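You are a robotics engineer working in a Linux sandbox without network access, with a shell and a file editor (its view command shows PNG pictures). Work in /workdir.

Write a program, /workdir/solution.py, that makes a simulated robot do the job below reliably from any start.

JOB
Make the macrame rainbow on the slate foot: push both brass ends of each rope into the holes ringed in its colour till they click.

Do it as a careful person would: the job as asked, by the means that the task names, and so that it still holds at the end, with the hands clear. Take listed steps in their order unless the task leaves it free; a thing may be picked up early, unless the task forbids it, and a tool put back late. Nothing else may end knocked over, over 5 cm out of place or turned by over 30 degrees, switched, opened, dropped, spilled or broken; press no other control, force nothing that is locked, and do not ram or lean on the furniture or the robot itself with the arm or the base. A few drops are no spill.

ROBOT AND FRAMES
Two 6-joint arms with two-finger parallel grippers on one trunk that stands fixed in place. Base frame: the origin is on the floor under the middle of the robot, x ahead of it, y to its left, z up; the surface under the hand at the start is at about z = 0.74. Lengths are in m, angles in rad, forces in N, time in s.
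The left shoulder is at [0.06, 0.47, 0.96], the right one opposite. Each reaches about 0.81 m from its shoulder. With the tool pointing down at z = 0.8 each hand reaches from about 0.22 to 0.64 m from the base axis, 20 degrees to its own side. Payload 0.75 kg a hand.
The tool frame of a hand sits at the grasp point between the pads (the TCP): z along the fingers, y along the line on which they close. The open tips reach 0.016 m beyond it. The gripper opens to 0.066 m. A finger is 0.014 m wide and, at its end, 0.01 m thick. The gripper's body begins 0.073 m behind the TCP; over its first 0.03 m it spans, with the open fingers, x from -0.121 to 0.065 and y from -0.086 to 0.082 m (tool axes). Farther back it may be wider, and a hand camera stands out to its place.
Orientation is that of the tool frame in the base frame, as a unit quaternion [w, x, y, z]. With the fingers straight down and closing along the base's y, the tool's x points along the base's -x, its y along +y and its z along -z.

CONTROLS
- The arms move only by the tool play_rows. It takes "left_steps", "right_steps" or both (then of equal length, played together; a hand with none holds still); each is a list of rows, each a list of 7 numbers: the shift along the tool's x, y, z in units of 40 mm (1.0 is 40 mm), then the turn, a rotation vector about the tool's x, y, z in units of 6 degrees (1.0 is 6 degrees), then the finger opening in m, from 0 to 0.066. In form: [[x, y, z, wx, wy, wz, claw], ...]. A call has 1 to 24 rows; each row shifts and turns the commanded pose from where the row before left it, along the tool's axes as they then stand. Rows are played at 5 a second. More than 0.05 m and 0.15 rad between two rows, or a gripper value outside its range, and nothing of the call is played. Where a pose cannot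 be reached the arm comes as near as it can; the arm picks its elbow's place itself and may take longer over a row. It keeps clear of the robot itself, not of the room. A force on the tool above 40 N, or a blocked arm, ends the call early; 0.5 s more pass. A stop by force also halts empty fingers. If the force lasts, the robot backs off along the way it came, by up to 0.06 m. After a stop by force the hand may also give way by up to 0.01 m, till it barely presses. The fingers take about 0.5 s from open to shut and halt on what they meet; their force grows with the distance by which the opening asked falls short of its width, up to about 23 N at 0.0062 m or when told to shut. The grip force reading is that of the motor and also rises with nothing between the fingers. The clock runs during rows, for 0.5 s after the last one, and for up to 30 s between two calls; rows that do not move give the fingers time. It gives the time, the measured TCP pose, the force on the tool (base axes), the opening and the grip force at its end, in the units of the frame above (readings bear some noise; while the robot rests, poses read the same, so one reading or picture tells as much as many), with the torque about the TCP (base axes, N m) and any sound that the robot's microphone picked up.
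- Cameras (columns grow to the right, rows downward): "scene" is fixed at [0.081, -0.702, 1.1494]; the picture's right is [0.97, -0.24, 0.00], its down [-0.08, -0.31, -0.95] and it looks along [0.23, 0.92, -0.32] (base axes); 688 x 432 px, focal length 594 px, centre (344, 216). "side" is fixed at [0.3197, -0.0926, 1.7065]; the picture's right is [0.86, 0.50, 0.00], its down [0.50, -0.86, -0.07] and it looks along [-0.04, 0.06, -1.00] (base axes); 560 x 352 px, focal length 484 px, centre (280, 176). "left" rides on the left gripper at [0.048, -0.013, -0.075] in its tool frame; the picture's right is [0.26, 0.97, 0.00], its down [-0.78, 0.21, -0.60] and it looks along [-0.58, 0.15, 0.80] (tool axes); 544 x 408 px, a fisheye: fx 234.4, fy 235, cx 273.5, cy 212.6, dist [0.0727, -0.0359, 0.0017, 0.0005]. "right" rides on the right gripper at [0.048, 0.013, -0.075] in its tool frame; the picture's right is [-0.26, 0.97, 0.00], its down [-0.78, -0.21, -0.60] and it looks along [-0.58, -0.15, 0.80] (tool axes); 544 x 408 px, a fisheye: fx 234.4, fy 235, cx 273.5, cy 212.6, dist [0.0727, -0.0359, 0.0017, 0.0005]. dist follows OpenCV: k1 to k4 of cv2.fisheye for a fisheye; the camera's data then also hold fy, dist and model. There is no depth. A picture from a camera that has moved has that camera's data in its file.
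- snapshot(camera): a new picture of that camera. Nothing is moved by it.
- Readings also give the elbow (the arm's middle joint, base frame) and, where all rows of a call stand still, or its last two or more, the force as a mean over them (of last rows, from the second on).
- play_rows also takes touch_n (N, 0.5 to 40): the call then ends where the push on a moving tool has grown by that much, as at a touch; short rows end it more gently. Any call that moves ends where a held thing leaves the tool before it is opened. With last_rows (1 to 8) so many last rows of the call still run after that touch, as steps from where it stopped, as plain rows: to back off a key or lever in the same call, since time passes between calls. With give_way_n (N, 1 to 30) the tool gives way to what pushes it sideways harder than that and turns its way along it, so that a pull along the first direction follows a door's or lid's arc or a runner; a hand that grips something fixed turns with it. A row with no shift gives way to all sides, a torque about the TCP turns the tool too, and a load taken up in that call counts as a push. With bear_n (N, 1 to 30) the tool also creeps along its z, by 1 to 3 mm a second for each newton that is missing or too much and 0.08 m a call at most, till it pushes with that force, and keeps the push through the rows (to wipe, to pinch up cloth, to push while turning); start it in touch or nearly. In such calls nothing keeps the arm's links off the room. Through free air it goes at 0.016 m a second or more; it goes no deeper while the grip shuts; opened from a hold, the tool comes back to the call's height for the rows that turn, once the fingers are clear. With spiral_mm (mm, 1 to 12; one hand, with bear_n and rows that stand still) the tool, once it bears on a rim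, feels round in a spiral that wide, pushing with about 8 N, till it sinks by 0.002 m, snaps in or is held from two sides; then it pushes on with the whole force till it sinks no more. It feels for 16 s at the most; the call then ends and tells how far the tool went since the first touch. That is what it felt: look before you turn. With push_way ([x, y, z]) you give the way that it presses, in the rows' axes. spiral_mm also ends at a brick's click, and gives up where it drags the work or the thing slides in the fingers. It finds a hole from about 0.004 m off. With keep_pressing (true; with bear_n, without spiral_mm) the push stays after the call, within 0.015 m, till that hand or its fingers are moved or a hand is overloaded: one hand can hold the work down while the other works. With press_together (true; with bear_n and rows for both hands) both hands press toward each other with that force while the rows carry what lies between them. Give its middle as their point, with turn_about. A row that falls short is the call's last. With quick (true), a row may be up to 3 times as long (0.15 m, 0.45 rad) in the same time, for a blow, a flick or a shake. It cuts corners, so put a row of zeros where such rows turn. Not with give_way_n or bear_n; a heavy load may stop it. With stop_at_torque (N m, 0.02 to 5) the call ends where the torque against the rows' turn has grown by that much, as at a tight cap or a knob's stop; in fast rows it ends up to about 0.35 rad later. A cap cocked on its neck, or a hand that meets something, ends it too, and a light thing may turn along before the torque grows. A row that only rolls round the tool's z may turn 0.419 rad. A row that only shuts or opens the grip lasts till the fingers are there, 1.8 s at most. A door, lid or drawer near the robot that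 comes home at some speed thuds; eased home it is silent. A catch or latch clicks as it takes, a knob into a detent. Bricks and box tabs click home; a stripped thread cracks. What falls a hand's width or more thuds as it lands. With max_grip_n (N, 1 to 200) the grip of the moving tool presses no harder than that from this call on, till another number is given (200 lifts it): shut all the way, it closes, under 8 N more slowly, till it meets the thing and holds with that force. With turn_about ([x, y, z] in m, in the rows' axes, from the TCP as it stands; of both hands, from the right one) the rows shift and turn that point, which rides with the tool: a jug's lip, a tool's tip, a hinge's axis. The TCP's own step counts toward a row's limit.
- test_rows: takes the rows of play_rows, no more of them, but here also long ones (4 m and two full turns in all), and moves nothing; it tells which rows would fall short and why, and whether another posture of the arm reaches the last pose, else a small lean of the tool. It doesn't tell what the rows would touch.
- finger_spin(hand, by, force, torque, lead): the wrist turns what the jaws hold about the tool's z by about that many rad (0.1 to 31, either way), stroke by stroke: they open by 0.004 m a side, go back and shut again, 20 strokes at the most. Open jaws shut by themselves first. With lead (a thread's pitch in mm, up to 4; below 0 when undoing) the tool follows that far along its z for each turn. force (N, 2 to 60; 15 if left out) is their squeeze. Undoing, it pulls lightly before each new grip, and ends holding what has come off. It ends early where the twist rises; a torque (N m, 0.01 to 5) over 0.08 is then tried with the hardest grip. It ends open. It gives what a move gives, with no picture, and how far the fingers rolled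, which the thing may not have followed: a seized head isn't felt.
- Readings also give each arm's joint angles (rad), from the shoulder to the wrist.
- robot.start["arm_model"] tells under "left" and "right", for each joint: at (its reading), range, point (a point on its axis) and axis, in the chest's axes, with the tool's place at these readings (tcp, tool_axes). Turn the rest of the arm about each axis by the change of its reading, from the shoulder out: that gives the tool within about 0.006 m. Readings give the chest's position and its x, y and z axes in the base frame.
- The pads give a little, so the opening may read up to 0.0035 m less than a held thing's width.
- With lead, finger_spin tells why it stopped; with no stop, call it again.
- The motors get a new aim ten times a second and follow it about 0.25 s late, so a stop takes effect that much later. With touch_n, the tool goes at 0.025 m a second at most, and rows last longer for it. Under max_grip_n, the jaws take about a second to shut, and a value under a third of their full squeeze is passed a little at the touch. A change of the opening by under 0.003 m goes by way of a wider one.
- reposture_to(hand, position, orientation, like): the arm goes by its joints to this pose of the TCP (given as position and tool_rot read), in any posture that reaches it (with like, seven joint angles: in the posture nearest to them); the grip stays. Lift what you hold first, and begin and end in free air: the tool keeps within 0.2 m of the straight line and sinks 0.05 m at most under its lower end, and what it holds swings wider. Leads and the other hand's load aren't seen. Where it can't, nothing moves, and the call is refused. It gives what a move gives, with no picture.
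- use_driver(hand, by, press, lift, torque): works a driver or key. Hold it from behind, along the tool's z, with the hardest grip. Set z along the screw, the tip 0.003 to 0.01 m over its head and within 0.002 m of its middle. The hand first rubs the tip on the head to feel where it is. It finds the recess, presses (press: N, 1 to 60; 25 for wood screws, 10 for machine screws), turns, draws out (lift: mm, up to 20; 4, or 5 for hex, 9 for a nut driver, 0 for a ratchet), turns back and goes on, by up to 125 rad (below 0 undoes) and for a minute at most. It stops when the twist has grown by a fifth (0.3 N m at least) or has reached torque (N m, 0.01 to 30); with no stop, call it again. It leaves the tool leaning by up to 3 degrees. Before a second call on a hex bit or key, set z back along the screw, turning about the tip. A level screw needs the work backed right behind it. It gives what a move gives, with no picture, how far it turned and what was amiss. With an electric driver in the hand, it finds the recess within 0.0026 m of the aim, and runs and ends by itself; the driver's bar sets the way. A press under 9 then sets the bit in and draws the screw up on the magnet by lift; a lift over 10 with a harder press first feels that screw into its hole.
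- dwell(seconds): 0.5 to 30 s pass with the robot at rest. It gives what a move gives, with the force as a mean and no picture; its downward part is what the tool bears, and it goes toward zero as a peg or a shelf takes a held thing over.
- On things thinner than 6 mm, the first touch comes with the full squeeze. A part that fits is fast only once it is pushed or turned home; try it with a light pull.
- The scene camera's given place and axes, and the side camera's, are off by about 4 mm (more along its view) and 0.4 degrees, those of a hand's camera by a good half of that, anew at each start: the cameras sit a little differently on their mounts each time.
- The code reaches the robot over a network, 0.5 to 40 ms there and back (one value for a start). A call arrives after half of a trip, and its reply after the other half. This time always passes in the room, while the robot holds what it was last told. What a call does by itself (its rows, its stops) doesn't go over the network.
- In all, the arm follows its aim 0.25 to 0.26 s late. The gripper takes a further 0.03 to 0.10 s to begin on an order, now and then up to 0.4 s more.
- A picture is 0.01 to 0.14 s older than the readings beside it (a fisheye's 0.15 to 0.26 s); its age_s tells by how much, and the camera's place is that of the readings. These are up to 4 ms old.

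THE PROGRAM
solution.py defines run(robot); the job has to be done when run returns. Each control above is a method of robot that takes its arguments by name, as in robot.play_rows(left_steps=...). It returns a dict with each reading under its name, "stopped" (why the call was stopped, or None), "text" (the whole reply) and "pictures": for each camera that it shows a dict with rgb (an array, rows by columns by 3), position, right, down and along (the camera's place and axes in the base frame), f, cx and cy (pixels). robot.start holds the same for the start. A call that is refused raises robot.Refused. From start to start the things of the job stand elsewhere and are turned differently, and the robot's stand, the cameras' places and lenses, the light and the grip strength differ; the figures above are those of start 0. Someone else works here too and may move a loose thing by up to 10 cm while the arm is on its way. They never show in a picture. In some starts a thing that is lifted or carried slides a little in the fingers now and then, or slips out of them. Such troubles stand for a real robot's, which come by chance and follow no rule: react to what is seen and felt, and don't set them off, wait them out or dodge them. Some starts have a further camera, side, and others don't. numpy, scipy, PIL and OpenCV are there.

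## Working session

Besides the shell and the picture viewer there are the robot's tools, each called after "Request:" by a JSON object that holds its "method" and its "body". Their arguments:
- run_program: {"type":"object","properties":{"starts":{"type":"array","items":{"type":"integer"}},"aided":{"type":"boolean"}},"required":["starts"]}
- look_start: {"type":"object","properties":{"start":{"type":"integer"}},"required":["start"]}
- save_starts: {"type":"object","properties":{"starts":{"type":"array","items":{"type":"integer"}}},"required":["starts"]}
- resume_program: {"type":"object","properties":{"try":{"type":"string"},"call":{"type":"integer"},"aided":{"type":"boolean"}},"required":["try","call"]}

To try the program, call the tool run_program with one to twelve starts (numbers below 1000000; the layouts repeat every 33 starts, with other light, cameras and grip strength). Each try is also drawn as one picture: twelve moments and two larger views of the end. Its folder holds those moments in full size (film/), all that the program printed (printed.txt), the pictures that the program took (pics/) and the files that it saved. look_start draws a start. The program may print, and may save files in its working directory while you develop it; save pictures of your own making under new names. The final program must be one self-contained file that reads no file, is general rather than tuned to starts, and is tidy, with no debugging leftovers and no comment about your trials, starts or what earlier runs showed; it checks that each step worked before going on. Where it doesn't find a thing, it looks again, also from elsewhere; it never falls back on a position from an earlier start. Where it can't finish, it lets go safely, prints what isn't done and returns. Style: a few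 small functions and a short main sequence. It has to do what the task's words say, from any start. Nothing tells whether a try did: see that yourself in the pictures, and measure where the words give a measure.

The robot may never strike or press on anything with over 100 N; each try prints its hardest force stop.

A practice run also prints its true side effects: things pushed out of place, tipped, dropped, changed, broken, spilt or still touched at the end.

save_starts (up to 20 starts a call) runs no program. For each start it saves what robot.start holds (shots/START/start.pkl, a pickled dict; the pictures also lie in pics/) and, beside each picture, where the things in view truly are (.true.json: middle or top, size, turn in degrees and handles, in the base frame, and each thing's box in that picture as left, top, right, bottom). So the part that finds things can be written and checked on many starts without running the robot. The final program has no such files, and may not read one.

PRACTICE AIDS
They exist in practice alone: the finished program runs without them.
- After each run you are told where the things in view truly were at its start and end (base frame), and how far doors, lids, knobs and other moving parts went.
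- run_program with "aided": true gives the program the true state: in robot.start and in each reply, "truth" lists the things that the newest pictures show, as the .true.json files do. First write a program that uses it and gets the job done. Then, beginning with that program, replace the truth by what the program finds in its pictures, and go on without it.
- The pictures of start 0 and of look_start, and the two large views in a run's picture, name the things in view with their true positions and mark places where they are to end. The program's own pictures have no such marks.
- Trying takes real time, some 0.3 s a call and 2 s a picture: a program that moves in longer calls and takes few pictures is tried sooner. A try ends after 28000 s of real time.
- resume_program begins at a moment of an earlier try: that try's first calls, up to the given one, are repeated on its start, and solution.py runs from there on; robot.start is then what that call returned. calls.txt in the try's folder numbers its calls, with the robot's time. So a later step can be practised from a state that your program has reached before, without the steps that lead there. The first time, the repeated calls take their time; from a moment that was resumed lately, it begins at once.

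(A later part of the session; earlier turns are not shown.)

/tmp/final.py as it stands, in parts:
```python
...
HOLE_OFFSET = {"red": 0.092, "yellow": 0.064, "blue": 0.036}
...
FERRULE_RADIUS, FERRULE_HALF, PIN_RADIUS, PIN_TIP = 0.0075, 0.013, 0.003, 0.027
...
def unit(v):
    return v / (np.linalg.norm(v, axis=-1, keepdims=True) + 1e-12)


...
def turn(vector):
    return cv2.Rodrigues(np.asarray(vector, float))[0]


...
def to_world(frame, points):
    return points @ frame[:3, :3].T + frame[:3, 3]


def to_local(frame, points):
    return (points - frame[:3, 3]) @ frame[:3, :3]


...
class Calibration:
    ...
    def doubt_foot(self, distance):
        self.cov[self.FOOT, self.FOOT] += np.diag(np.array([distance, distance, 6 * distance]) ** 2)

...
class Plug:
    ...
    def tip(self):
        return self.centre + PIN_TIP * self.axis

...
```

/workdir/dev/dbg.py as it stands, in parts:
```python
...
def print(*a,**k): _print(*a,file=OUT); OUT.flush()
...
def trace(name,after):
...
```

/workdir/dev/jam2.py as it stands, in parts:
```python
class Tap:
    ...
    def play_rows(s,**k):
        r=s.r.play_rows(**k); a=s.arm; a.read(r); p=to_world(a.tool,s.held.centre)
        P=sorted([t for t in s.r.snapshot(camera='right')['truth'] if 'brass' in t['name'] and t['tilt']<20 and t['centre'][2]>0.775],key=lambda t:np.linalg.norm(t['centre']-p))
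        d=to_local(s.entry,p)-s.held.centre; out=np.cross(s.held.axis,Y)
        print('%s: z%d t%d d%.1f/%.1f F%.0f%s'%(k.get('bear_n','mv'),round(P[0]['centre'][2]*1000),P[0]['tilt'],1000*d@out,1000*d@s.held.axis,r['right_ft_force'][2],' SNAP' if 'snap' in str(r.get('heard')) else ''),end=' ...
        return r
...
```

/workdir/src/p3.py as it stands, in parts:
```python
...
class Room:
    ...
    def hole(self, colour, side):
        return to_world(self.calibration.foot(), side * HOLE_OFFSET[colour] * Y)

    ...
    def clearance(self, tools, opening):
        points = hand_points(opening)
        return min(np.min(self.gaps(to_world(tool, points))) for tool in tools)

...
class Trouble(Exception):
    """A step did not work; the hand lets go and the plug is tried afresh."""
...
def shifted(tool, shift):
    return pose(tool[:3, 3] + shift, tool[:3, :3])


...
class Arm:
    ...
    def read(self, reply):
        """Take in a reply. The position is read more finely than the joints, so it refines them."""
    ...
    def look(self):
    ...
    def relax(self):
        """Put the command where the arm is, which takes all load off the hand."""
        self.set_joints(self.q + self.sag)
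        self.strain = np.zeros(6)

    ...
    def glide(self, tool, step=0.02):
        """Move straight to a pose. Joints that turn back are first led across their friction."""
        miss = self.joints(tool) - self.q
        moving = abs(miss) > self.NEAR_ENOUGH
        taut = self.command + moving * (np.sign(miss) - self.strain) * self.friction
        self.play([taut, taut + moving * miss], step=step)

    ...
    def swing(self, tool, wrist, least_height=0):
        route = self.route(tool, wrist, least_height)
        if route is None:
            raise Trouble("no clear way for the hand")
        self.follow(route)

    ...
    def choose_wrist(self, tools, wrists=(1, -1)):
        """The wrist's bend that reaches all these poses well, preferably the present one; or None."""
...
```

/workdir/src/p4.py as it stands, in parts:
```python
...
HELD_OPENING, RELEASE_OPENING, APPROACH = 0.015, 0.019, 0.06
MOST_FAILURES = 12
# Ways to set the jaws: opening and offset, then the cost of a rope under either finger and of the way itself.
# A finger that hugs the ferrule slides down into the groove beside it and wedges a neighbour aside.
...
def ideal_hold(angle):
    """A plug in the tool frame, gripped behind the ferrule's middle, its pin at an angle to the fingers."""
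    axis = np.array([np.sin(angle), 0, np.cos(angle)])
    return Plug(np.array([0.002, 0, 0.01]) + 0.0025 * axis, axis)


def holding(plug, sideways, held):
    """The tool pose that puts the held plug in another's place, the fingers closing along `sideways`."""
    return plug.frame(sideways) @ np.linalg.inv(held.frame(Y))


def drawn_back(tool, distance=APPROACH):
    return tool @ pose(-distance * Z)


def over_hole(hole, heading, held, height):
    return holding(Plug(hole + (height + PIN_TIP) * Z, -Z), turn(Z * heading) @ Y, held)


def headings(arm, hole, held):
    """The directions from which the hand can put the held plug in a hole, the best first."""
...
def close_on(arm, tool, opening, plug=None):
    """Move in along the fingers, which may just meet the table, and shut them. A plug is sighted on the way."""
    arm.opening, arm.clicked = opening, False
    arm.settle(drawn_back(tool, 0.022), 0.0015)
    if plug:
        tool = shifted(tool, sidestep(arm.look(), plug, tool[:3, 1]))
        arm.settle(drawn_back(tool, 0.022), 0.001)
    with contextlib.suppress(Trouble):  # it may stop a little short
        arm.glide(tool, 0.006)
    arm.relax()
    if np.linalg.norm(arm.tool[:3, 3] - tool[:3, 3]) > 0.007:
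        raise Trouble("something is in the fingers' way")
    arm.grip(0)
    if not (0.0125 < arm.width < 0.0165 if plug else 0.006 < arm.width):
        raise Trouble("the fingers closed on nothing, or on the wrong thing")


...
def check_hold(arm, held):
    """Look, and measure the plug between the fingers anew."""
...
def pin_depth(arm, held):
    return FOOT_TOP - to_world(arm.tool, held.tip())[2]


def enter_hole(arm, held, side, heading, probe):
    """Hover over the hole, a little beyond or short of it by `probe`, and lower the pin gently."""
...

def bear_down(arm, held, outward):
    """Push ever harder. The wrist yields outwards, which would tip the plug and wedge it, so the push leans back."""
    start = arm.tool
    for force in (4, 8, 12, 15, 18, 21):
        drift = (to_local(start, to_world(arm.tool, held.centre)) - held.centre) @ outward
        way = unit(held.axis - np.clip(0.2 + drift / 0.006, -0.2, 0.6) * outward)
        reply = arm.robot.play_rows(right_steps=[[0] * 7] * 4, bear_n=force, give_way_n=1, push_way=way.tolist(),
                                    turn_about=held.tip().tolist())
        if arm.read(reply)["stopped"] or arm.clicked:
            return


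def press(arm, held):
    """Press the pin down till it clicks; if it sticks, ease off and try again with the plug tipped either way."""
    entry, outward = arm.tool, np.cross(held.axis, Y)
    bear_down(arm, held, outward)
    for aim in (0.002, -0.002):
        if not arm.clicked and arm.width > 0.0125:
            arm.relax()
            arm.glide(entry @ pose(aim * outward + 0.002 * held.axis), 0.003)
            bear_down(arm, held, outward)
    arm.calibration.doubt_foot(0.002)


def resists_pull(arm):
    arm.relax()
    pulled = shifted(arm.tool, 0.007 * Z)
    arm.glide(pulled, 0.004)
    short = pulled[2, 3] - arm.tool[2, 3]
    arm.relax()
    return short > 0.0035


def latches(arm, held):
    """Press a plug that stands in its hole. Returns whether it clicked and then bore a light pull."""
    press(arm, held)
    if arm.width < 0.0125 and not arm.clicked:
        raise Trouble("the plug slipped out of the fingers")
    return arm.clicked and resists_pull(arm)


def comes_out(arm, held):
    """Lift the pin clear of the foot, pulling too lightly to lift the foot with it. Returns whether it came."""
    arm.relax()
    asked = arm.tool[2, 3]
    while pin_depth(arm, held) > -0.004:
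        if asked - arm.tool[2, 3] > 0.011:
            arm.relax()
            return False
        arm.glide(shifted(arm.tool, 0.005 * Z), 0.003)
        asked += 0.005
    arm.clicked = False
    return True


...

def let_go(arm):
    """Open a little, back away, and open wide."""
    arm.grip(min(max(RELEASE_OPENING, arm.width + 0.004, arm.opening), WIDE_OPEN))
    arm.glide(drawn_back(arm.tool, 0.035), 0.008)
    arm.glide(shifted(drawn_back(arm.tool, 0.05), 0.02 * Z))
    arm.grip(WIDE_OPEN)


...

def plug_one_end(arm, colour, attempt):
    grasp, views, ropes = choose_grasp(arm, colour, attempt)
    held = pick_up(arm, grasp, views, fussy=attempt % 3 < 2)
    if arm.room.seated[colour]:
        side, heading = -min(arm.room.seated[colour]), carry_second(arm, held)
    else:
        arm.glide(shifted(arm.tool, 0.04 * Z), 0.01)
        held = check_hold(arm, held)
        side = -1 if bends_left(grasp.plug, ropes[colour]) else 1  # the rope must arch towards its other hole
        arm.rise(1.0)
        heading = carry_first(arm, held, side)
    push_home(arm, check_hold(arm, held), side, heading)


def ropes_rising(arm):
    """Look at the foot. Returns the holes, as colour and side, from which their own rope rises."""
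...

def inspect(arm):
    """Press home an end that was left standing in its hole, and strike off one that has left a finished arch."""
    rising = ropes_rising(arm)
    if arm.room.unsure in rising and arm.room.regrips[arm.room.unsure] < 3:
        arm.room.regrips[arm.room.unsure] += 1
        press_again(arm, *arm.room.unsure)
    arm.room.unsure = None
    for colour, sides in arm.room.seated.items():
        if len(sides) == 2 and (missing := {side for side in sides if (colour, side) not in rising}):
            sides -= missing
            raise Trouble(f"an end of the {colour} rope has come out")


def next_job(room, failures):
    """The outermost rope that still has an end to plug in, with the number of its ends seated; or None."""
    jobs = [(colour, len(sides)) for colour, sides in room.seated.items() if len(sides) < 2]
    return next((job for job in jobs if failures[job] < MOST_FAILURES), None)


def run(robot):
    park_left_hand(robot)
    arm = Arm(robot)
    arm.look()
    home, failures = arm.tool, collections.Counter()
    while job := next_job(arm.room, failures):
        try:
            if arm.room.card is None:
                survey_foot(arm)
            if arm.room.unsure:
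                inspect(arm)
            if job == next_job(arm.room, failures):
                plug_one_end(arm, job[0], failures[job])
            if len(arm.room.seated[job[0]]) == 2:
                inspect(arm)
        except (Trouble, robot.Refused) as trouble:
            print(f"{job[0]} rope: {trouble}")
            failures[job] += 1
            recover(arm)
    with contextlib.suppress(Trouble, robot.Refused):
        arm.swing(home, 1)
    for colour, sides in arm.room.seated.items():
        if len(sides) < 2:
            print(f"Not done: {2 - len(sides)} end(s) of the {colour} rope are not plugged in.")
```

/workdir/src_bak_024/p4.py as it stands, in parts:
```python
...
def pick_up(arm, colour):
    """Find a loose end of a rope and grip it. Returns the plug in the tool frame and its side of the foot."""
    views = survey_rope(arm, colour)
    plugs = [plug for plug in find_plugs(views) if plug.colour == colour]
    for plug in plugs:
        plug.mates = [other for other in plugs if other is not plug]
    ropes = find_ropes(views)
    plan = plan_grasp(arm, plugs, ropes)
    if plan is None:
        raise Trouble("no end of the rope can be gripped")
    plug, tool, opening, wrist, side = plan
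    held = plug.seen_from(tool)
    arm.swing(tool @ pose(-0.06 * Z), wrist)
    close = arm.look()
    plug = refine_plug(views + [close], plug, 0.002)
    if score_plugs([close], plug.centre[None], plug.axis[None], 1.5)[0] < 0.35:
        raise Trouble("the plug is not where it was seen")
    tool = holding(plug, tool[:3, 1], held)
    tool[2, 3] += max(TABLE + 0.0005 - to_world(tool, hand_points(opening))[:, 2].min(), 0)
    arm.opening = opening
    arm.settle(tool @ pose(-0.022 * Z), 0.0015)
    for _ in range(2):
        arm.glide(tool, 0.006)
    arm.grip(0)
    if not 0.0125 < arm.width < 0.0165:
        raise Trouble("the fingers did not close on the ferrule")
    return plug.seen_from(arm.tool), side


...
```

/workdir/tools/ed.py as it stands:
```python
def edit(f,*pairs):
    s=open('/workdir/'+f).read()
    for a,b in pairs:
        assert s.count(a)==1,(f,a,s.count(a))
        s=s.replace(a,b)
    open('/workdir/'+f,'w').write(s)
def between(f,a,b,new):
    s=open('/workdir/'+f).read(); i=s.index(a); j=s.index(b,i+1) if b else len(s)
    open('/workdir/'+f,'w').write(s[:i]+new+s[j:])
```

```bash
cd /workdir; cat src/p3.py; cat mk.sh; cat dev/dbg.py
```

```text
# ---------------------------------------------------------------- keeping clear

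def box_points(low, high):
    return grid(*(np.linspace(a, b, int((b - a) / 0.016) + 2) for a, b in zip(low, high)))


# The gripper's rail, camera, bracket and wrist motor, in the tool frame.
HAND_BODY = np.vstack([box_points(*box) for box in (
    ((-0.038, -0.08, -0.108), (0.028, 0.08, -0.073)), ((0.042, 0.002, -0.1), (0.065, 0.024, -0.08)),
    ((-0.121, -0.025, -0.135), (-0.06, 0.025, -0.09)), ((-0.04, -0.04, -0.23), (0.04, 0.04, -0.13)))])
# The card leans back on a stand. Its frame lies in the centre of the printed arches, with x level and backwards.
CARD_SLOPE, CARD_NORMAL = np.array([0.483, 0, 0.876]), np.array([-0.876, 0, 0.483])
CARD_BULK, CARD_HALF = np.array([0.0235, 0, 0.0205]), np.array([0.049, 0.1, 0.0635])
SIGHT_LINE = unit(np.array([-0.12, -0.12, 1]))


def box_distance(points, half):
    beyond = abs(points) - half
    return np.linalg.norm(np.maximum(beyond, 0), axis=1) + np.minimum(beyond.max(1), 0)


def hand_points(opening):
    return np.vstack([finger_points(opening, -1), finger_points(opening, 1), HAND_BODY])


def find_card(views):
    """The pose of the card, found by its print of three arches over a dark bar; or None."""
    angles = np.linspace(0, np.pi, 9)[:, None]
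    arch = np.cos(angles) * Y + np.sin(angles) * CARD_SLOPE
    marks = {"red": 0.0615 * arch, "yellow": 0.0427 * arch, "blue": 0.024 * arch, "white": 0.052 * arch,
             "slate": 0.08 * np.cos(angles) * Y - 0.0335 * CARD_SLOPE}
    places = grid(np.arange(0.2, 0.68, 0.003), np.arange(-0.45, 0.45, 0.003), [TABLE + 0.043])
    places = places[sum(view.shows("white", places) * view.shows("slate", places + marks["slate"][4])
                        for view in views) > 0.3]
    best = (0.3, None)
    for yaw in np.radians(np.arange(-60, 61, 4)) if len(places) else ():
        axes = turn(Z * yaw)
        match = sum(np.mean([view.shows(material, places[:, None] + points @ axes.T).mean(1)
                             for material, points in marks.items()], 0) ** 2 for view in views)
        if match.max() > best[0]:
            best = (match.max(), pose(places[match.argmax()], axes))
    return best[1]


def find_ropes(views):
    """The places over the table that most views show as rope or brass, by colour; brass counts as yellow."""
    def solid_ones(cells):
        votes = np.zeros((len(cells), 4), np.float32)
        for view in views:
            pixels = view.pixels(cells)
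            votes += np.column_stack([sample(view.like[material], pixels) for material in (*HOLE_OFFSET, "anything")])
            keep = votes[:, 3] - votes[:, :3].sum(1) < 1.5
            cells, votes = cells[keep], votes[keep]
        return np.c_[cells, votes[:, :3].argmax(1)][votes[:, :3].sum(1) > np.maximum(0.72 * votes[:, 3], 1.5)]

    heights = TABLE + np.arange(0.006, 0.17, 0.005)
    solid = in_parts(solid_ones, grid(np.arange(0.14, 0.66, 0.004), np.arange(-0.5, 0.22, 0.004), heights), 30000)
    return {colour: flattened(solid[solid[:, 3] == k, :3]) for k, colour in enumerate(HOLE_OFFSET)}


def flattened(cells):
    """Views from above make a lying rope look tall; drop the places just over it."""
    height = cells[:, 2] - TABLE
    lying = cKDTree(np.vstack([cells[height < 0.008, :2], np.zeros(2)]))
    return cells[(height < 0.013) | (height > 0.06) | (lying.query(cells[:, :2])[0] > 0.013)]


def lies_across(views, colour, other, cells):
    """Whether another rope shows in the gaps of the rope that lies in these places."""
    xs, ys = (np.arange(low - 0.06, high + 0.06, 0.002) for low, high in zip(cells.min(0)[:2], cells.max(0)[:2]))
    plane = grid(xs, ys, [TABLE + 0.009]).reshape(len(xs), len(ys), 3)
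    disc, areas = cv2.getStructuringElement(cv2.MORPH_ELLIPSE, (15, 15)), []
    for view in views:
        bridged = cv2.erode(cv2.morphologyEx(view.shows(colour, plane), cv2.MORPH_CLOSE, disc), np.ones((2, 2)))
        areas.append(np.sum((bridged > 0.5) & (view.shows(other, plane) > 0.5)))
    return np.median(areas) > 12


def follow_rope(plug, cells):
    """The likeliest of many paths along a lying rope from this plug on, in steps of a centimetre."""
    rope, turns = cKDTree(np.vstack([cells, [plug.centre] * 5])[:, :2]), np.linspace(-0.9, 0.9, 13)
    paths, ways, costs = plug.centre[None, None, :2], np.arctan2(-plug.axis[1:2], -plug.axis[:1]), np.zeros(1)
    for _ in np.arange(0.02, ROPE_LENGTH[plug.colour], 0.01):
        ways, paths = (ways[:, None] + turns).ravel(), np.repeat(paths, len(turns), 0)
        places = paths[:, -1] + 0.01 * np.c_[np.cos(ways), np.sin(ways)]
        costs = (costs[:, None] + turns ** 2).ravel() + np.minimum(rope.query(places, 5)[0].mean(1) / 0.005, 2.5) ** 2
        order = np.argsort(costs)
        distinct = np.unique(np.c_[places / 0.004, ways / 0.25][order].round(), axis=0, return_index=True)[1]
        keep = order[np.sort(distinct)[:300]]
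        paths, ways, costs = np.concatenate([paths, places[:, None]], 1)[keep], ways[keep], costs[keep]
    return paths[0]


def gaps_within(path):
    """The distances between each point of a path and those well behind it."""
    return np.linalg.norm(path[:, None] - path, axis=2) + np.tri(len(path), k=7)


def bends_left(plug, cells):
    """Whether a lying rope bends to the left from this plug on.

    Where its bend is hidden, the path runs back on itself; then the side on which the rest lies decides.
    """
    path = follow_rope(plug, cells)
    steps = np.diff(path, axis=0) @ (1, 1j)
    if np.mean(gaps_within(path).min(1) < 0.008) < 0.16:
        return np.angle(steps[1:] / steps[:-1]).sum() > 0
    gaps, nearest = cKDTree(path[:2 * len(path) // 5]).query(cells[:, :2])
    leftward = ((cells[:, :2] - path[nearest]) @ (1, 1j) / steps[nearest]).imag
    return np.sign(leftward[(gaps > 0.012) & (gaps < 0.12)]).sum() > 0


def crosses_on_top(views, plug, cells):
    """Whether this plug's leg lies over the rope's other leg. At a crossing the shading runs along the upper one."""
    path = follow_rope(plug, cells)
    gaps = gaps_within(path)
    legs = list(np.unravel_index(gaps.argmin(), gaps.shape))
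    ways = np.c_[unit(np.gradient(path, axis=0)[legs]), [0, 0]]
    if gaps.min() > 0.007 or abs(np.cross(*ways)[2]) < 0.4:
        return False
    patch = np.r_[path[legs].mean(0), TABLE + 0.02] + grid(*[np.linspace(-0.007, 0.007, 8)] * 2, [0])
    roughness = np.zeros(2)
    for view in views:
        brightness = channels(view.picture)[0]
        ahead, behind = (sample(brightness, view.pixels(patch + step * ways[:, None])) for step in (0.002, -0.002))
        roughness += abs(ahead - behind) @ view.shows(plug.colour, patch)
    return roughness[0] < 0.6 * roughness[1]


class Room:
    """What the hand has to keep clear of: table, platform, foot, card and the plugs already seated.

    `unsure` is the hole, if any, where a plug may have been left short of its click, and `regrips` counts the
    fresh holds taken there; `tried` holds the tool poses of the grasps tried since the last plug went home.
    """

    def __init__(self, calibration):
        self.calibration, self.card, self.unsure, self.tried = calibration, None, None, []
        self.seated, self.regrips = {colour: set() for colour in HOLE_OFFSET}, collections.Counter()

    def hole(self, colour, side):
        return to_world(self.calibration.foot(), side * HOLE_OFFSET[colour] * Y)

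    def gaps(self, points):
        """Distances of points from the table, and from everything else."""
        on_foot = to_local(self.calibration.foot(), points)
        gaps = [box_distance(on_foot + FOOT_HALF[2] * Z, FOOT_HALF), box_distance(points - PLATFORM, PLATFORM_HALF)]
        if self.card is not None:
            on_card = to_local(self.card, points)
            gaps.append(np.maximum(box_distance(on_card - CARD_BULK, CARD_HALF), on_card @ CARD_NORMAL) - 0.008)
        for colour, sides in self.seated.items():
            for side in sides:
                x, y, z = (on_foot - side * HOLE_OFFSET[colour] * Y).T
                gaps.append(np.hypot(np.hypot(x, y), np.maximum(z - 0.035, 0)) - FERRULE_RADIUS)
        return points[:, 2] - TABLE, np.min(gaps, 0)

    def on_open_table(self, cells, height):
        return cells[(cells[:, 2] < TABLE + height) & (self.gaps(cells)[1] > 0.005)]

    def lying_part(self, cells):
        """The largest connected part of a rope's places that lies on the open table, if there is one."""
        cells = self.on_open_table(cells, 0.024)
        if len(cells) < 20:
            return cells[:0]
        tree = cKDTree(cells)
        labels = connected_components(tree.sparse_distance_matrix(tree, 0.009, output_type="coo_matrix"))[1]
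        return cells[labels == np.bincount(labels).argmax()]

    def clearance(self, tools, opening):
        points = hand_points(opening)
        return min(np.min(self.gaps(to_world(tool, points))) for tool in tools)

    def from_arches(self, points, ends=1):
        """How far points stay out of the space that the arches take up, once so many ends are seated."""
        if sum(map(len, self.seated.values())) + bool(self.unsure) < ends:
            return 1
        return box_distance(to_local(self.calibration.foot(), points), np.array([0.02, 0.1, 0.14])).min()

    def leeway(self, tool, opening, give=0):
        points = to_world(tool, hand_points(opening))
        return min(np.min(self.gaps(points)), self.from_arches(points) + give)

    def repetition(self, tool):
        """How much a grasp resembles those already tried, about 1 for each that is the same."""
        return sum(np.exp(-np.sum((twist_between(tool, tried) / np.repeat([0.015, 0.5], 3)) ** 2))
                   for tried in self.tried)


# ---------------------------------------------------------------- the arm

class Trouble(Exception):
    """A step did not work; the hand lets go and the plug is tried afresh."""


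def quaternion(tool):
    return np.roll(Rotation.from_matrix(tool[:3, :3]).as_quat(), 1).tolist()


def shifted(tool, shift):
    return pose(tool[:3, 3] + shift, tool[:3, :3])


def rows_between(start, end, opening, step=0.02):
    """Rows for play_rows that lead straight from one commanded pose to another."""
    shift, rotation = np.split(twist_between(start, end), 2)
    count = int(max(np.linalg.norm(shift) / step, np.linalg.norm(rotation) / 0.1)) + 1
    return [[*(shift @ turn(rotation * k / count) / count / 0.04), *(np.degrees(rotation) / count / 6), opening]
            for k in range(count)]


def strides(start, end, longest):
    return np.linspace(start, end, int(np.abs(end - start).max() / longest) + 2)[1:]


def joint_stops(start, end, longest=1.2):
    """Strides between two postures. None ends with the wrist straight, where the posture would be ambiguous."""
    stops = strides(start, end, longest)
    stops[:, 4] = np.copysign(np.maximum(abs(stops[:, 4]), 0.12), stops[:, 4])
    return stops


def park_left_hand(robot):
    w, *xyz = robot.start["left_tool_rot"]
    start = pose(robot.start["left_position"], Rotation.from_quat([*xyz, w]).as_matrix())
    rows = rows_between(start, pose((0.3, 0.45, 1.1), start[:3, :3]), WIDE_OPEN, 0.035)
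    robot.play_rows(left_steps=np.array(rows).tolist())


class Arm:
    """The right arm. Poses are true ones; commands and readings pass through the calibration.

    Each joint trails its command by its sag, and by its friction in the way it last moved.
    """
    FRICTION = np.array([4, 11, 7.5, 3, 3, 4.5]) / 1000
    NEAR_ENOUGH = np.array([0.7, 0.8, 1, 2, 2, 4]) / 1000

    def __init__(self, robot):
        self.robot, self.opening, self.clicked = robot, WIDE_OPEN, False
        self.read(robot.start)
        picture = robot.start["pictures"]["right"]
        axes = Rotation.from_matrix(np.column_stack([picture[way] for way in ("right", "down", "along")]))
        self.calibration = Calibration(np.linalg.solve(forward(self.q), pose(picture["position"], axes.as_matrix())))
        self.room, self.gains = Room(self.calibration), colour_gains(picture, self.calibration.mount)
        self.command, self.sag, self.strain, self.friction = self.q, np.zeros(6), np.zeros(6), self.FRICTION

    def read(self, reply):
        """Take in a reply. The position is read more finely than the joints, so it refines them."""
        q = np.delete(reply["right_joint angles"], 2)
        jacobian = slopes(lambda at: forward(at)[:3, 3], q)
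        self.q = q + np.linalg.pinv(jacobian) @ (reply["right_position"] - forward(q)[:3, 3])
        self.width = reply["right_opening"]
        self.clicked |= "snap" in str(reply.get("heard"))
        return reply

    @property
    def tool(self):
        return self.calibration.hand(self.q)

    @property
    def wrist(self):
        return 1 if self.q[4] > 0 else -1

    def joints(self, tool):
        q = self.calibration.joints_for(tool, self.wrist)
        if q is None:
            raise Trouble("out of reach")
        return q

    def look(self):
        picture = self.robot.snapshot(camera="right")["pictures"]["right"]
        picture = {**picture, "rgb": cv2.transform(np.ascontiguousarray(picture["rgb"]), np.diag(self.gains))}
        self.calibration.moved_to(self.q)
        view = View(picture, self.tool, self.calibration.seat(), max(self.width, 0))
        if self.width > WIDE_OPEN - 0.001 and not self.calibration.seat_known():
            self.calibration.sight_fingers(view)
        self.calibration.track_foot(view)
        return view

    def aim(self, q):
        self.strain = np.clip(self.strain + (q - self.command) / self.friction, -1, 1)
        self.command = q

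    def play(self, stops=(), still=2, step=0.02, **options):
        """Lead the command straight through these joint angles, then rest."""
        rows = []
        for q in stops:
            rows += rows_between(forward(self.command), forward(q), self.opening, step)
            self.aim(q)
        rows += [[0, 0, 0, 0, 0, 0, self.opening]] * still
        for first in range(0, len(rows), 24):
            reply = self.robot.play_rows(right_steps=np.array(rows[first:first + 24], float).tolist(), **options)
            if self.read(reply)["stopped"] or "out of reach" in reply["text"]:
                self.relax()
                raise Trouble("the arm fell short: " + (reply["stopped"] or "out of reach"))

    def set_joints(self, q):
        tool = forward(q)
        reply = self.robot.reposture_to(hand="right", position=tool[:3, 3].tolist(), orientation=quaternion(tool),
                                        like=np.insert(q, 2, 0).tolist())
        self.aim(q)
        return self.read(reply)

    def relax(self):
        """Put the command where the arm is, which takes all load off the hand."""
        self.set_joints(self.q + self.sag)
        self.strain = np.zeros(6)

    def follow(self, path):
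        """Pass through these joint angles in free air; by rows where a move by the joints is refused."""
        for goal in path:
            goal = goal + self.sag + np.sign(goal - self.q) * self.friction
            for q in joint_stops(self.command, goal):
                try:
                    stopped = self.set_joints(q)["stopped"]
                except self.robot.Refused:
                    stopped = self.play(strides(self.command, q, 0.07), step=0.04)
                if stopped or np.abs(self.q - q).max() > 0.3:
                    self.relax()
                    raise Trouble("the arm fell short: " + (stopped or "it took another posture"))
        self.play(still=1)
        self.sag = self.command - self.q - self.strain * self.friction

    def grip(self, opening):
        self.opening = opening
        self.play(still=3)

    def glide(self, tool, step=0.02):
        """Move straight to a pose. Joints that turn back are first led across their friction."""
        miss = self.joints(tool) - self.q
        moving = abs(miss) > self.NEAR_ENOUGH
        taut = self.command + moving * (np.sign(miss) - self.strain) * self.friction
        self.play([taut, taut + moving * miss], step=step)

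    def settle(self, tool, tolerance=0.0006):
        """Close in on a pose in free air, learning the friction from the joints that turn back."""
        for attempt in range(7):
            before = self.strain
            self.glide(tool, 0.008)
            if attempt:
                short = (self.joints(tool) - self.q) * (self.strain - before) / 2
                self.friction = np.clip(self.friction + 0.3 * short, 0.5 * self.FRICTION, 1.7 * self.FRICTION)
            if np.linalg.norm(self.tool[:3, 3] - tool[:3, 3]) < tolerance:
                return

    def route(self, tool, wrist, least_height=0):
        """The postures on the way to a pose: direct if the way is clear, else up, over and down; or None."""
        goal = self.calibration.joints_for(tool, wrist) if wrist else None
        if goal is None:
            return None
        for room, give in ((0.027, 0), (0.012, 0), (0.012, 0.02)):
            for inward, height in grid([0, 0.06, 0.12], np.maximum([0, 0.95, 1.0, 1.06], least_height)):
                up, over = self.raised(self.q, height, inward), self.raised(goal, height, max(inward - 0.06, 0))
                stops = [self.q, up, over, goal]
                if all(q is not None for q in stops) and self.path_is_clear(stops, room, give):
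                    return [q for q, after in zip(stops[1:], stops[2:])
                            if min(np.abs(q - after).max(), np.abs(q - self.q).max()) > 0.02] + [goal]
        return None

    def swing(self, tool, wrist, least_height=0):
        route = self.route(tool, wrist, least_height)
        if route is None:
            raise Trouble("no clear way for the hand")
        self.follow(route)

    def raised(self, q, height, inward=0):
        """This posture lifted to a height, drawn towards the shoulder and tilted as far as reach needs; or None."""
        tool = self.calibration.hand(q)
        lift, way = max(height - tool[2, 3], 0) * Z, unit((SHOULDER - tool[:3, 3]) * (1, 1, 0))
        for distance in np.arange(inward, 0.2, 0.02):
            goal = shifted(tool, lift + distance * way)
            lifted = self.calibration.joints_for(goal, np.sign(q[4]))
            if lifted is None or not within_limits(lifted) or np.abs(lifted - q).max() > 1.5:
                lifted = self.calibration.bring(q, np.zeros(3), goal[:3, 3])
            if lifted is not None:
                return lifted
        return None

    def rise(self, height):
        q = self.raised(self.q, height)
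        if q is None:
            raise Trouble("out of reach")
        self.follow([q])

    def path_is_clear(self, stops, room, give):
        for first, second in zip(stops, stops[1:]):
            way = [first, *joint_stops(first, second)]
            way = np.vstack([first, *(strides(*pair, 0.06) for pair in zip(way, way[1:]))])
            gaps = np.array([self.room.leeway(self.calibration.hand(q), self.width, give) for q in way])
            if gaps.min() < min(gaps[0], gaps[-1], room) - 0.002:
                return False
        return True

    def choose_wrist(self, tools, wrists=(1, -1)):
        """The wrist's bend that reaches all these poses well, preferably the present one; or None."""
        options = []
        for wrist in wrists:
            path = [self.calibration.joints_for(tool, wrist) for tool in tools]
            reached = all(q is not None and abs(q[4]) > 0.25 and within_limits(q) for q in path)
            if reached and np.ptp(path, axis=0).max() < 1.2:
                options.append((np.abs(path[0] - self.q).max() + 1.5 * (wrist != self.wrist) - 0.5 * wrist, wrist))
        return min(options)[1] if options else None

    def view_of(self, target, heading, tilt, distance):
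        """Look at a place, leaning towards the shoulder as far as reach needs; None if the hand cannot get there."""
        for lean, back in grid(np.arange(0, 0.8, 0.1), [0, 0.05]):
            axes = turn(lean * unit(np.cross(target - SHOULDER, Z))) @ leaning(np.radians(heading), np.radians(tilt))
            tool = pose(target - axes @ (self.calibration.mount[:3, 3] + (distance + back) * SIGHT_LINE), axes)
            wrist = self.choose_wrist([tool])
            if self.room.leeway(tool, self.opening) > 0.03 and (route := self.route(tool, wrist)):
                self.follow(route)
                return self.look()
        return None

    def views_of(self, target, sights):
        views = [self.view_of(np.asarray(target), *sight) for sight in sights]
        return [view for view in views if view]
#!/bin/bash
# usage: mk.sh True|False [extra python line]
cd /workdir; (cat src/p?.py; echo; echo "AIDED=$1"; cat dev/dbg.py; echo "$2") > solution.py; python -m py_compile solution.py && echo built


# ======== debugging (never in the final program)
import pickle,time,traceback,sys
np.set_printoptions(precision=4,suppress=True,linewidth=200)
LOG=[]; G={'stop':None}; OUT=open('trace.txt','w')
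_print=print
def print(*a,**k): _print(*a,file=OUT); OUT.flush()
class Done(BaseException): pass
class Spy:
    def __init__(s,robot): s.r=robot; s.start=robot.start; s.Refused=robot.Refused; s.t=0; s.n=0; s.truth=robot.start.get('truth')
    def __getattr__(s,k):
        f=getattr(s.r,k)
        def g(**kw):
            try: r=f(**kw)
            except s.Refused as e: print('   [%d] REFUSED'%s.n,k,e); raise
            s.n+=1; s.t=r.get('time_s',s.t)
            if k=='snapshot': s.truth=r.get('truth')
            ex={a:b for a,b in r.items() if b and not a.startswith(('left','right_','chest','right j','text','head','time','truth','pict','stops so'))}
            if 'bear_n' in kw: print('   [%d] bear F %s z %.4f'%(s.n,r['right_ft_force'],r['right_position'][2]))
            if ex: print('   [%d %.1f %s]'%(s.n,s.t,k),str(ex)[:200])
            return r
        return g
def say(*a): r=G['robot']; print('[%d %.0fs v%d]'%(r.n,r.t,len(LOG)-1),*a)
_read=Arm.read
def read(s,r): s.force=np.array(r['right_ft_force']); return _read(s,r)
Arm.read=read
_sight=Calibration.sight_foot
def sight(s,v): v.rings=_sight(s,v); return v.rings
Calibration.sight_foot=sight
_look=Arm.look
def look(s):
    G['arm']=s; before=s.calibration.x[18:].copy()
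    v=_look(s); c=s.calibration
    v.truth=s.robot.truth; v.index=len(LOG)
    cam=dict(v.picture); cam['rgb']=cv2.imencode('.png',cam['rgb'])[1]
    LOG.append(dict(cam=cam,pose=v.pose,seat=c.seat(),op=s.width,foot=c.foot(),card=s.room.card,truth=s.robot.truth,q=s.q,tool=s.tool,rings=getattr(v,'rings',0),call=s.robot.n,t=s.robot.t,x=c.x.copy(),seated={k:set(x) for k,x in s.room.seated.items()},fn=[f.name for f in traceback.extract_stack()[-5:-1]]))
    if before[0] and np.linalg.norm(before[:2]-c.x[18:20])>0.012: say('FOOT MOVED',before,c.x[18:])
    for t in v.truth or []:
        if 'slate' in t['name']: G['foot']=t
    return v
Arm.look=look
def trace(name,after):
    f=globals()[name]
    def g(*a,**k):
        t=time.time(); r=f(*a,**k); m=after(r,*a)
        if m is not None: say(name,m,'(%.1fs)'%(time.time()-t))
        G['n']=G.get('n',0)+(name=='recover')
        if G['n']>=G.get('max',3) or G['stop'] and G['stop'](name): raise Done
        return r
    globals()[name]=g
def onfoot(p): return to_local(G['arm'].calibration.foot(),p)
def mm(p): return (np.asarray(p)*1000).round(1)
def _hold(r,arm,held,*a):
    LOG[-1].update(held=(r.centre,r.axis),guess=(held.centre,held.axis))
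    tip=onfoot(to_world(arm.tool,r.tip()))
    return 'c %s ang %.1f yaw %.1f fit %.2f tip %s rings %s F %s w %.4f'%(mm(r.centre),np.degrees(np.arctan2(r.axis[0],r.axis[2])),np.degrees(r.axis[1]),r.score,mm(tip),LOG[-1]['rings'],arm.force.round(0),arm.width)
trace('check_hold',_hold)
def _ends(r,room,views,colour):
    LOG[-1]['survey']=[v.index for v in views]
    return colour+' '+' '.join('%.2f@%s%s'%(p.score,mm(p.centre).round(),p.axis.round(1)) for p in r)
trace('loose_ends',_ends)
def _g(g): return 'cost %.2f at %s (foot %s) ax %s z %s op %.3f'%(g.cost,mm(g.plug.centre).round(),mm(onfoot(g.plug.centre)).round(),g.plug.axis.round(2),g.tool[:3,2].round(2),g.opening)+' y%.1f'%(1000*g.plug.seen_from(g.tool).centre[1])
trace('plan_grasp',lambda r,*a:'none' if r is None else _g(r)+' wrist %d'%r.wrist)
trace('plan_drag',lambda r,*a:'none' if r is None else _g(r[0])+' wrist %d shift %s n%d'%(r[0].wrist,mm(r[1][-1][:3,3]-r[0].tool[:3,3]),len(r[1])))
trace('plan_rehang',lambda r,*a:'none' if r is None else _g(r[0])+' wrist %d shift %s'%(r[0].wrist,mm(r[1][-1][:3,3]-r[0].tool[:3,3])))
trace('sidestep',lambda r,v,p,s:'%.1f score %.2f'%(1000*r@s,score_plug([v],p)))
trace('rope_in_the_way',lambda r,*a:r)
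trace('comes_out',lambda r,arm,held:'%s depth %.1f'%(r,1000*pin_depth(arm,held)))
trace('press_again',lambda r,*a:'OK')
trace('bends_left',lambda r,*a:str(r))
trace('crosses_on_top',lambda r,*a:r or None)
trace('drag_clear',lambda r,*a:'done')
trace('pick_up',lambda r,arm,*a:'held %s ang %.0f fit %.2f w %.4f'%(mm(r.centre),np.degrees(np.arctan2(r.axis[0],r.axis[2])),r.score,arm.width))
trace('survey_foot',lambda r,arm:'foot %s card %s'%(arm.calibration.x[18:],None if arm.room.card is None else arm.room.card[:2,[3,0]].T.round(2).tolist()))
trace('carry_first',lambda r,arm,held,side:'heading %.0f side %d'%(np.degrees(r-arm.calibration.x[-1]),side))
trace('carry_second',lambda r,arm,*a:'heading %.0f'%(np.degrees(r-arm.calibration.x[-1])))
trace('push_home',lambda r,*a:'OK')
trace('recover',lambda r,arm:'opening %.3f'%arm.width)
trace('inspect',lambda r,arm:arm.room.seated)
trace('press',lambda r,arm,held:'%s depth %.1f'%(arm.clicked,1000*pin_depth(arm,held)))
trace('resists_pull',lambda r,arm:None if r else 'NOT HELD')
trace('enter_hole',lambda r,arm,h,s,hd,p:'probe %.1f depth %.1f tip %s'%(p*1000,1000*pin_depth(arm,r),mm(onfoot(to_world(arm.tool,r.tip())))))
def mtrace(name):
    f=getattr(Arm,name)
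    def g(s,tool,*a,**k):
        r=f(s,tool,*a,**k); d=twist_between(tool,s.tool)
        if traceback.extract_stack()[-2].name!='settle': say('    ',name,'miss',mm(s.tool[:3,3]-tool[:3,3]),np.degrees(d[3:]).round(1),'F',s.force.round(0))
        return r
    setattr(Arm,name,g)
mtrace('glide'); mtrace('settle')
trace('refine_plug',lambda r,views,p,*a:'moved %s score %.2f close %.2f'%(mm(r.centre-p.centre),r.score,score_plug(views[-1:],r)) if traceback.extract_stack()[-3].name=='pick_up' else None)
_run=run
def run(robot):
    G['robot']=Spy(robot)
    try: _run(G['robot'])
    except Done: pass
    except Exception: traceback.print_exc(file=OUT)
    finally:
        pickle.dump(LOG,open('log.pkl','wb')); print('RSS',__import__('resource').getrusage(0).ru_maxrss//1024); print('SEATED',G['arm'].room.seated); _print('SEATED',G['arm'].room.seated); OUT.close()
```

```bash
cd /workdir; cat jam2.sh; ls dev; for r in runs/04[4-9]* runs/05*; do echo == $r; ls $r | head -20 | tr '\n' ' '; echo; f=$(ls $r/trace.txt $r/*/trace.txt 2>/dev/null | head -1); [ -n "$f" ] && grep -v "^   \[" $f | cut -c1-170 | tail -28; done 2>&1 | head -330
```

```text
#!/bin/bash
cd /workdir; (cat src/p?.py dev/jam2.py; echo "CASE=$1") > solution.py; python -m py_compile solution.py
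cal.pkl
dbg.py
e1.py
e2.py
e3.py
e4.py
e5.py
e6.py
e7.py
e8.py
e9.py
jam.py
jam2.py
lib0.py
lib1.py
probe1.py
vis1.py
== runs/044_start26
calls.txt film film.png pics printed.txt solution.py 
== runs/045_start70
calls.txt film film.png pics printed.txt solution.py 
== runs/046_start102
calls.txt film film.png pics printed.txt solution.py 
== runs/047_start101
calls.txt film film.png pics printed.txt solution.py 
== runs/048_start33
calls.txt film film.png pics printed.txt solution.py 
== runs/049_start70
calls.txt film film.png pics printed.txt solution.py 
== runs/050_start101
calls.txt film film.png pics printed.txt solution.py 
== runs/051_start26
calls.txt film film.png pics printed.txt solution.py 
== runs/052_start26
calls.txt film film.png pics printed.txt solution.py 
== runs/053_start70
calls.txt film film.png pics printed.txt solution.py 
```

```bash
cd /workdir; cat dev/jam2.py; for r in runs/049* runs/05*; do echo == $r; tail -1 $r/solution.py; cut -c1-170 $r/printed.txt | head -40; done; cat tools/trouble.sh tools/brief.sh tools/ed.py
```

```text
class Tap:
    def __init__(s,robot):
        s.r=robot; s.Refused=robot.Refused; s.start={**robot.start,'pictures':robot.snapshot(camera='right')['pictures']}; s.reposture_to=robot.reposture_to; s.snapshot=robot.snapshot; s.arm=None
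    def play_rows(s,**k):
        r=s.r.play_rows(**k); a=s.arm; a.read(r); p=to_world(a.tool,s.held.centre)
        P=sorted([t for t in s.r.snapshot(camera='right')['truth'] if 'brass' in t['name'] and t['tilt']<20 and t['centre'][2]>0.775],key=lambda t:np.linalg.norm(t['centre']-p))
        d=to_local(s.entry,p)-s.held.centre; out=np.cross(s.held.axis,Y)
        print('%s: z%d t%d d%.1f/%.1f F%.0f%s'%(k.get('bear_n','mv'),round(P[0]['centre'][2]*1000),P[0]['tilt'],1000*d@out,1000*d@s.held.axis,r['right_ft_force'][2],' SNAP' if 'snap' in str(r.get('heard')) else ''),end=' | ')
        return r
def run(robot):
    tap=Tap(robot); arm=tap.arm=Arm(tap); arm.opening=0
    c,ang,offset=CASE; held=tap.held=Plug(np.array(c)/1000,np.array([np.sin(np.radians(ang)),0,np.cos(np.radians(ang))])); tap.entry=arm.tool
    if offset:
        out=np.cross(held.axis,Y)
        tap.play_rows(right_steps=[[*(out*offset/40/2),0,0,0,0]]*2+[[0]*7]*2)
    press(arm,held); print(arm.clicked)
== runs/049_start70
    for t in (-1.5,1.5,1.5,-1.5): h.bear('tw%.1f'%t,[h.row(twist=t)]*8,n=16,lean=0.2)
start    ([0.486, -0.098, 0.787], 1, -4.0) tcp [0. 0. 0.] rot [0. 0. 0.] F [-3.  2.  9.]  
p        ([0.486, -0.098, 0.787], 0, -4.0) tcp [ 0.2  0.4 -0.3] rot [ 0.7  0.6 -0.4] F [-4.  4. 13.]  
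tw-1.5   ([0.485, -0.098, 0.785], 2, 7.0) tcp [ 0.4  4.3 -1.5] rot [ 1.   1.9 10.3] F [-3.  4. 16.]  
tw1.5    ([0.486, -0.099, 0.785], 3, -4.0) tcp [-0.5  2.9 -2. ] rot [ 3.3  1.  -0.8] F [ 4.  3. 15.]  
tw1.5    ([0.486, -0.099, 0.784], 3, -15.0) tcp [-0.3 -0.3 -2.9] rot [  3.2   0.4 -12.5] F [ 7.  2. 16.]  
tw-1.5   ([0.486, -0.099, 0.784], 3, -5.0) tcp [ 0.6  1.5 -2.1] rot [ 2.7 -1.2 -2.3] F [ 7. -2. 16.]  
== runs/050_start101
CASE=((4.3,0,13),62.7,0)
4: z788 t1 d-0.2/0.3 F4 | 8: z784 t2 d-0.2/4.6 F9 | 12: z782 t2 d-0.4/6.2 F13 | 15: z779 t2 d-0.1/9.7 F11 SNAP | True
== runs/051_start26
CASE=((4.3,0,13),62.7,0)
4: z785 t1 d-0.4/2.8 F7 | 8: z783 t1 d-0.3/5.1 F12 | 12: z783 t2 d0.4/5.8 F12 | 15: z782 t2 d0.5/6.7 F16 | 18: z779 t2 d-0.0/10.1 F14 SNAP | True
== runs/052_start26
CASE=((4.3,0,13),62.7,5)
mv: z784 t2 d0.4/3.9 F8 | 4: z784 t2 d0.5/4.0 F7 | 8: z784 t3 d0.9/4.8 F12 | 12: z784 t4 d1.4/5.1 F12 | 15: z783 t4 d1.4/6.0 F14 | 18: z782 t3 d1.1/6.7 F15 | 21: z779 t3 
== runs/053_start70
CASE=((2.7,0,13),60,0)
4: z787 t1 d-0.1/-0.0 F7 | 8: z787 t1 d0.0/0.1 F12 | 12: z787 t1 d-0.1/0.2 F11 | 15: z787 t2 d-0.5/0.6 F17 | 18: z786 t2 d-0.6/0.6 F17 | 21: z786 t2 d-0.4/0.8 F20 | mv: z
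#!/bin/bash
# troubles of runs, each with the view number that follows
for r in "$@"; do echo "#### $r"; grep -A3 "rope: \|Error\|Not done" /workdir/runs/$r/trace.txt | grep "rope: \|Error\|Not done\|recover" | sed -e 's/ recover.*//; s/ rope:/:/' | tr '\n' ' ' | cut -c1-900; echo; done
#!/bin/bash
# key events of runs
for r in "$@"; do echo "#### $r"; grep -v "^$\|glide\|settle\|check_hold\|push_home OK\|survey_foot\|snap\|bear F" /workdir/runs/$r/trace.txt | sed -e 's/ ([0-9.]*s)$//; s/\[ /[/g; s/\. / /g; s/\.\]/]/g' | tr -s ' ' | cut -c1-170; done
def edit(f,*pairs):
    s=open('/workdir/'+f).read()
    for a,b in pairs:
        assert s.count(a)==1,(f,a,s.count(a))
        s=s.replace(a,b)
    open('/workdir/'+f,'w').write(s)
def between(f,a,b,new):
    s=open('/workdir/'+f).read(); i=s.index(a); j=s.index(b,i+1) if b else len(s)
    open('/workdir/'+f,'w').write(s[:i]+new+s[j:])
```

```bash
cd /workdir; cp -r src src_bak_053; python - <<'EOF'
exec(open('tools/ed.py').read())
between('src/p4.py','def bear_down(','def resists_pull(','''def press(arm, held):
    """Push the pin down ever harder till it clicks.

    The wrist yields outwards, which would tip the plug and wedge it, so the push leans back against that drift.
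    """
    start, outward = arm.tool, np.cross(held.axis, Y)
    for force in (4, 8, 12, 15, 18, 21, 24):
        drift = (to_local(start, to_world(arm.tool, held.centre)) - held.centre) @ outward
        way = unit(held.axis - np.clip(0.2 + drift / 0.006, -0.2, 0.6) * outward)
        reply = arm.robot.play_rows(right_steps=[[0] * 7] * 4, bear_n=force, give_way_n=1, push_way=way.tolist(),
                                    turn_about=held.tip().tolist())
        if arm.read(reply)["stopped"] or arm.clicked or arm.width < 0.0125:
            break
    arm.calibration.doubt_foot(0.002)


''')
between('src/p4.py','def comes_out(','def let_go(','''def leave_standing(arm):
    """Let go of a plug that sticks in its hole short of the click, to take a fresh hold of it later."""
    arm.relax()
    let_go(arm)
    raise Trouble("the pin sticks in its hole")


def withdraw(arm, held):
    """Lift the pin clear of the foot, pulling too lightly to lift the foot with it. Returns the plug as held."""
    arm.relax()
    asked = arm.tool[2, 3]
    while pin_depth(arm, held) > -0.004:
        if asked - arm.tool[2, 3] > 0.011:
            leave_standing(arm)
        arm.glide(shifted(arm.tool, 0.005 * Z), 0.003)
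        asked += 0.005
    held = check_hold(arm, held)
    arm.clicked = False
    return held


def leave_seated(arm, colour, side):
    arm.room.mark_seated(colour, side)
    let_go(arm)


def push_home(arm, held, side, heading):
    """Put the pin in its hole and press it home; where it misses or sticks, try a little to either side."""
    presses = 0
    for probe in (-0.0017, -0.0037, 0.0005, -0.0025, -0.006, 0.003):
        home = over_hole(arm.room.hole(held.colour, side), heading, held, -0.014)
        if arm.room.clearance([home], HELD_OPENING) < -0.001:
            raise Trouble("the plug has slid too far between the fingers")
        arm.room.unsure = (held.colour, side)
        held = enter_hole(arm, held, side, heading, probe)
        if pin_depth(arm, held) > 0.003:
            if latches(arm, held):
                return leave_seated(arm, held.colour, side)
            if (presses := presses + 1) == 2:
                leave_standing(arm)
        held = withdraw(arm, held)
    raise Trouble("the pin did not go home")


def press_again(arm, colour, side):
    """Take a fresh hold of a plug that stands in its hole, each time from another side; press it or set it in anew."""
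    plug, held = Plug(arm.room.hole(colour, side) + (FERRULE_HALF + 0.003) * Z, -Z, colour), ideal_hold(np.radians(54))
    held.colour = colour
    for heading in np.roll(headings(arm, arm.room.hole(colour, side), held), -3 * (arm.room.regrips - 1)):
        tool = holding(plug, turn(Z * heading) @ Y, held)
        if wrist := arm.choose_wrist([drawn_back(tool), tool]):
            arm.swing(drawn_back(tool), wrist)
            arm.look()
            tool[:2, 3] += (arm.room.hole(colour, side) - plug.centre)[:2]
            close_on(arm, tool, 0.023)
            if latches(arm, held):
                return leave_seated(arm, colour, side)
            return push_home(arm, withdraw(arm, held), side, heading)
    raise Trouble("the hole is out of reach")


''')
between('src/p4.py','def inspect(','def next_job(','''def inspect(arm):
    """Press home an end that was left standing in its hole, and strike off one that has left a finished arch."""
    room, rising = arm.room, ropes_rising(arm)
    if room.unsure in rising and room.regrips < MOST_REGRIPS:
        room.regrips += 1
        press_again(arm, *room.unsure)
    elif room.unsure in rising:
        room.mark_seated(*room.unsure, clicked=arm.clicked)
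    room.unsure = None
    for colour, sides in room.seated.items():
        if len(sides) == 2 and (missing := {side for side in sides if (colour, side) not in rising}):
            sides -= missing
            raise Trouble(f"an end of the {colour} rope has come out")


''')
edit('src/p4.py',
 ('MOST_FAILURES = 12\n','MOST_FAILURES, MOST_REGRIPS = 14, 5\n'),
 ('    arm.opening, arm.clicked = opening, False\n','    arm.opening = opening\n'),
 ('def plug_one_end(arm, colour, attempt):\n','def plug_one_end(arm, colour, attempt):\n    arm.clicked, arm.room.regrips = False, 0\n'),
 ('''            print(f"Not done: {2 - len(sides)} end(s) of the {colour} rope are not plugged in.")
''','''            print(f"Not done: {2 - len(sides)} end(s) of the {colour} rope are not plugged in.")
    for colour, _ in arm.room.unclicked:
        print(f"Not done: an end of the {colour} rope stands in its hole but has not clicked.")
'''))
edit('src/p3.py',
 ('''    `unsure` is the hole, if any, where a plug may have been left short of its click, and `regrips` counts the
    fresh holds taken there; `tried` holds the tool poses of the grasps tried since the last plug went home.
''','''    `unsure` is the hole, if any, where a plug may have been left short of its click, `regrips` counts the fresh
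    holds taken there, and `unclicked` holds the holes given up on. `tried` holds the tool poses of the grasps
    tried since the last plug went home.
'''),
 ('''        self.seated, self.regrips = {colour: set() for colour in HOLE_OFFSET}, collections.Counter()
''','''        self.seated, self.unclicked, self.regrips = {colour: set() for colour in HOLE_OFFSET}, set(), 0

    def mark_seated(self, colour, side, clicked=True):
        self.seated[colour].add(side)
        self.unclicked = self.unclicked - {(colour, side)} if clicked else self.unclicked | {(colour, side)}
        self.unsure, self.tried = None, []
'''))
edit('dev/dbg.py',("trace('comes_out',lambda r,arm,held:'%s depth %.1f'%(r,1000*pin_depth(arm,held)))","trace('withdraw',lambda r,arm,held:'depth %.1f'%(1000*pin_depth(arm,r)))"))
EOF
sed -n '/^def press(/,/^def let_go/p' src/p4.py | head -40; ./mk.sh True "G['max']=20"; tools/brief.sh 037_start26 2>/dev/null | head -5; cat runs/037_start26/printed.txt | head
```

```text
def press(arm, held):
    """Push the pin down ever harder till it clicks.

    The wrist yields outwards, which would tip the plug and wedge it, so the push leans back against that drift.
    """
    start, outward = arm.tool, np.cross(held.axis, Y)
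    for force in (4, 8, 12, 15, 18, 21, 24):
        drift = (to_local(start, to_world(arm.tool, held.centre)) - held.centre) @ outward
        way = unit(held.axis - np.clip(0.2 + drift / 0.006, -0.2, 0.6) * outward)
        reply = arm.robot.play_rows(right_steps=[[0] * 7] * 4, bear_n=force, give_way_n=1, push_way=way.tolist(),
                                    turn_about=held.tip().tolist())
        if arm.read(reply)["stopped"] or arm.clicked or arm.width < 0.0125:
            break
    arm.calibration.doubt_foot(0.002)


def resists_pull(arm):
    arm.relax()
    pulled = shifted(arm.tool, 0.007 * Z)
    arm.glide(pulled, 0.004)
    short = pulled[2, 3] - arm.tool[2, 3]
    arm.relax()
    return short > 0.0035


def latches(arm, held):
    """Press a plug that stands in its hole. Returns whether it clicked and then bore a light pull."""
    press(arm, held)
    if arm.width < 0.0125 and not arm.clicked:
        raise Trouble("the plug slipped out of the fingers")
    return arm.clicked and resists_pull(arm)


def leave_standing(arm):
    """Let go of a plug that sticks in its hole short of the click, to take a fresh hold of it later."""
    arm.relax()
    let_go(arm)
    raise Trouble("the pin sticks in its hole")


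built
#### 037_start26
red rope: the pin is jammed
```

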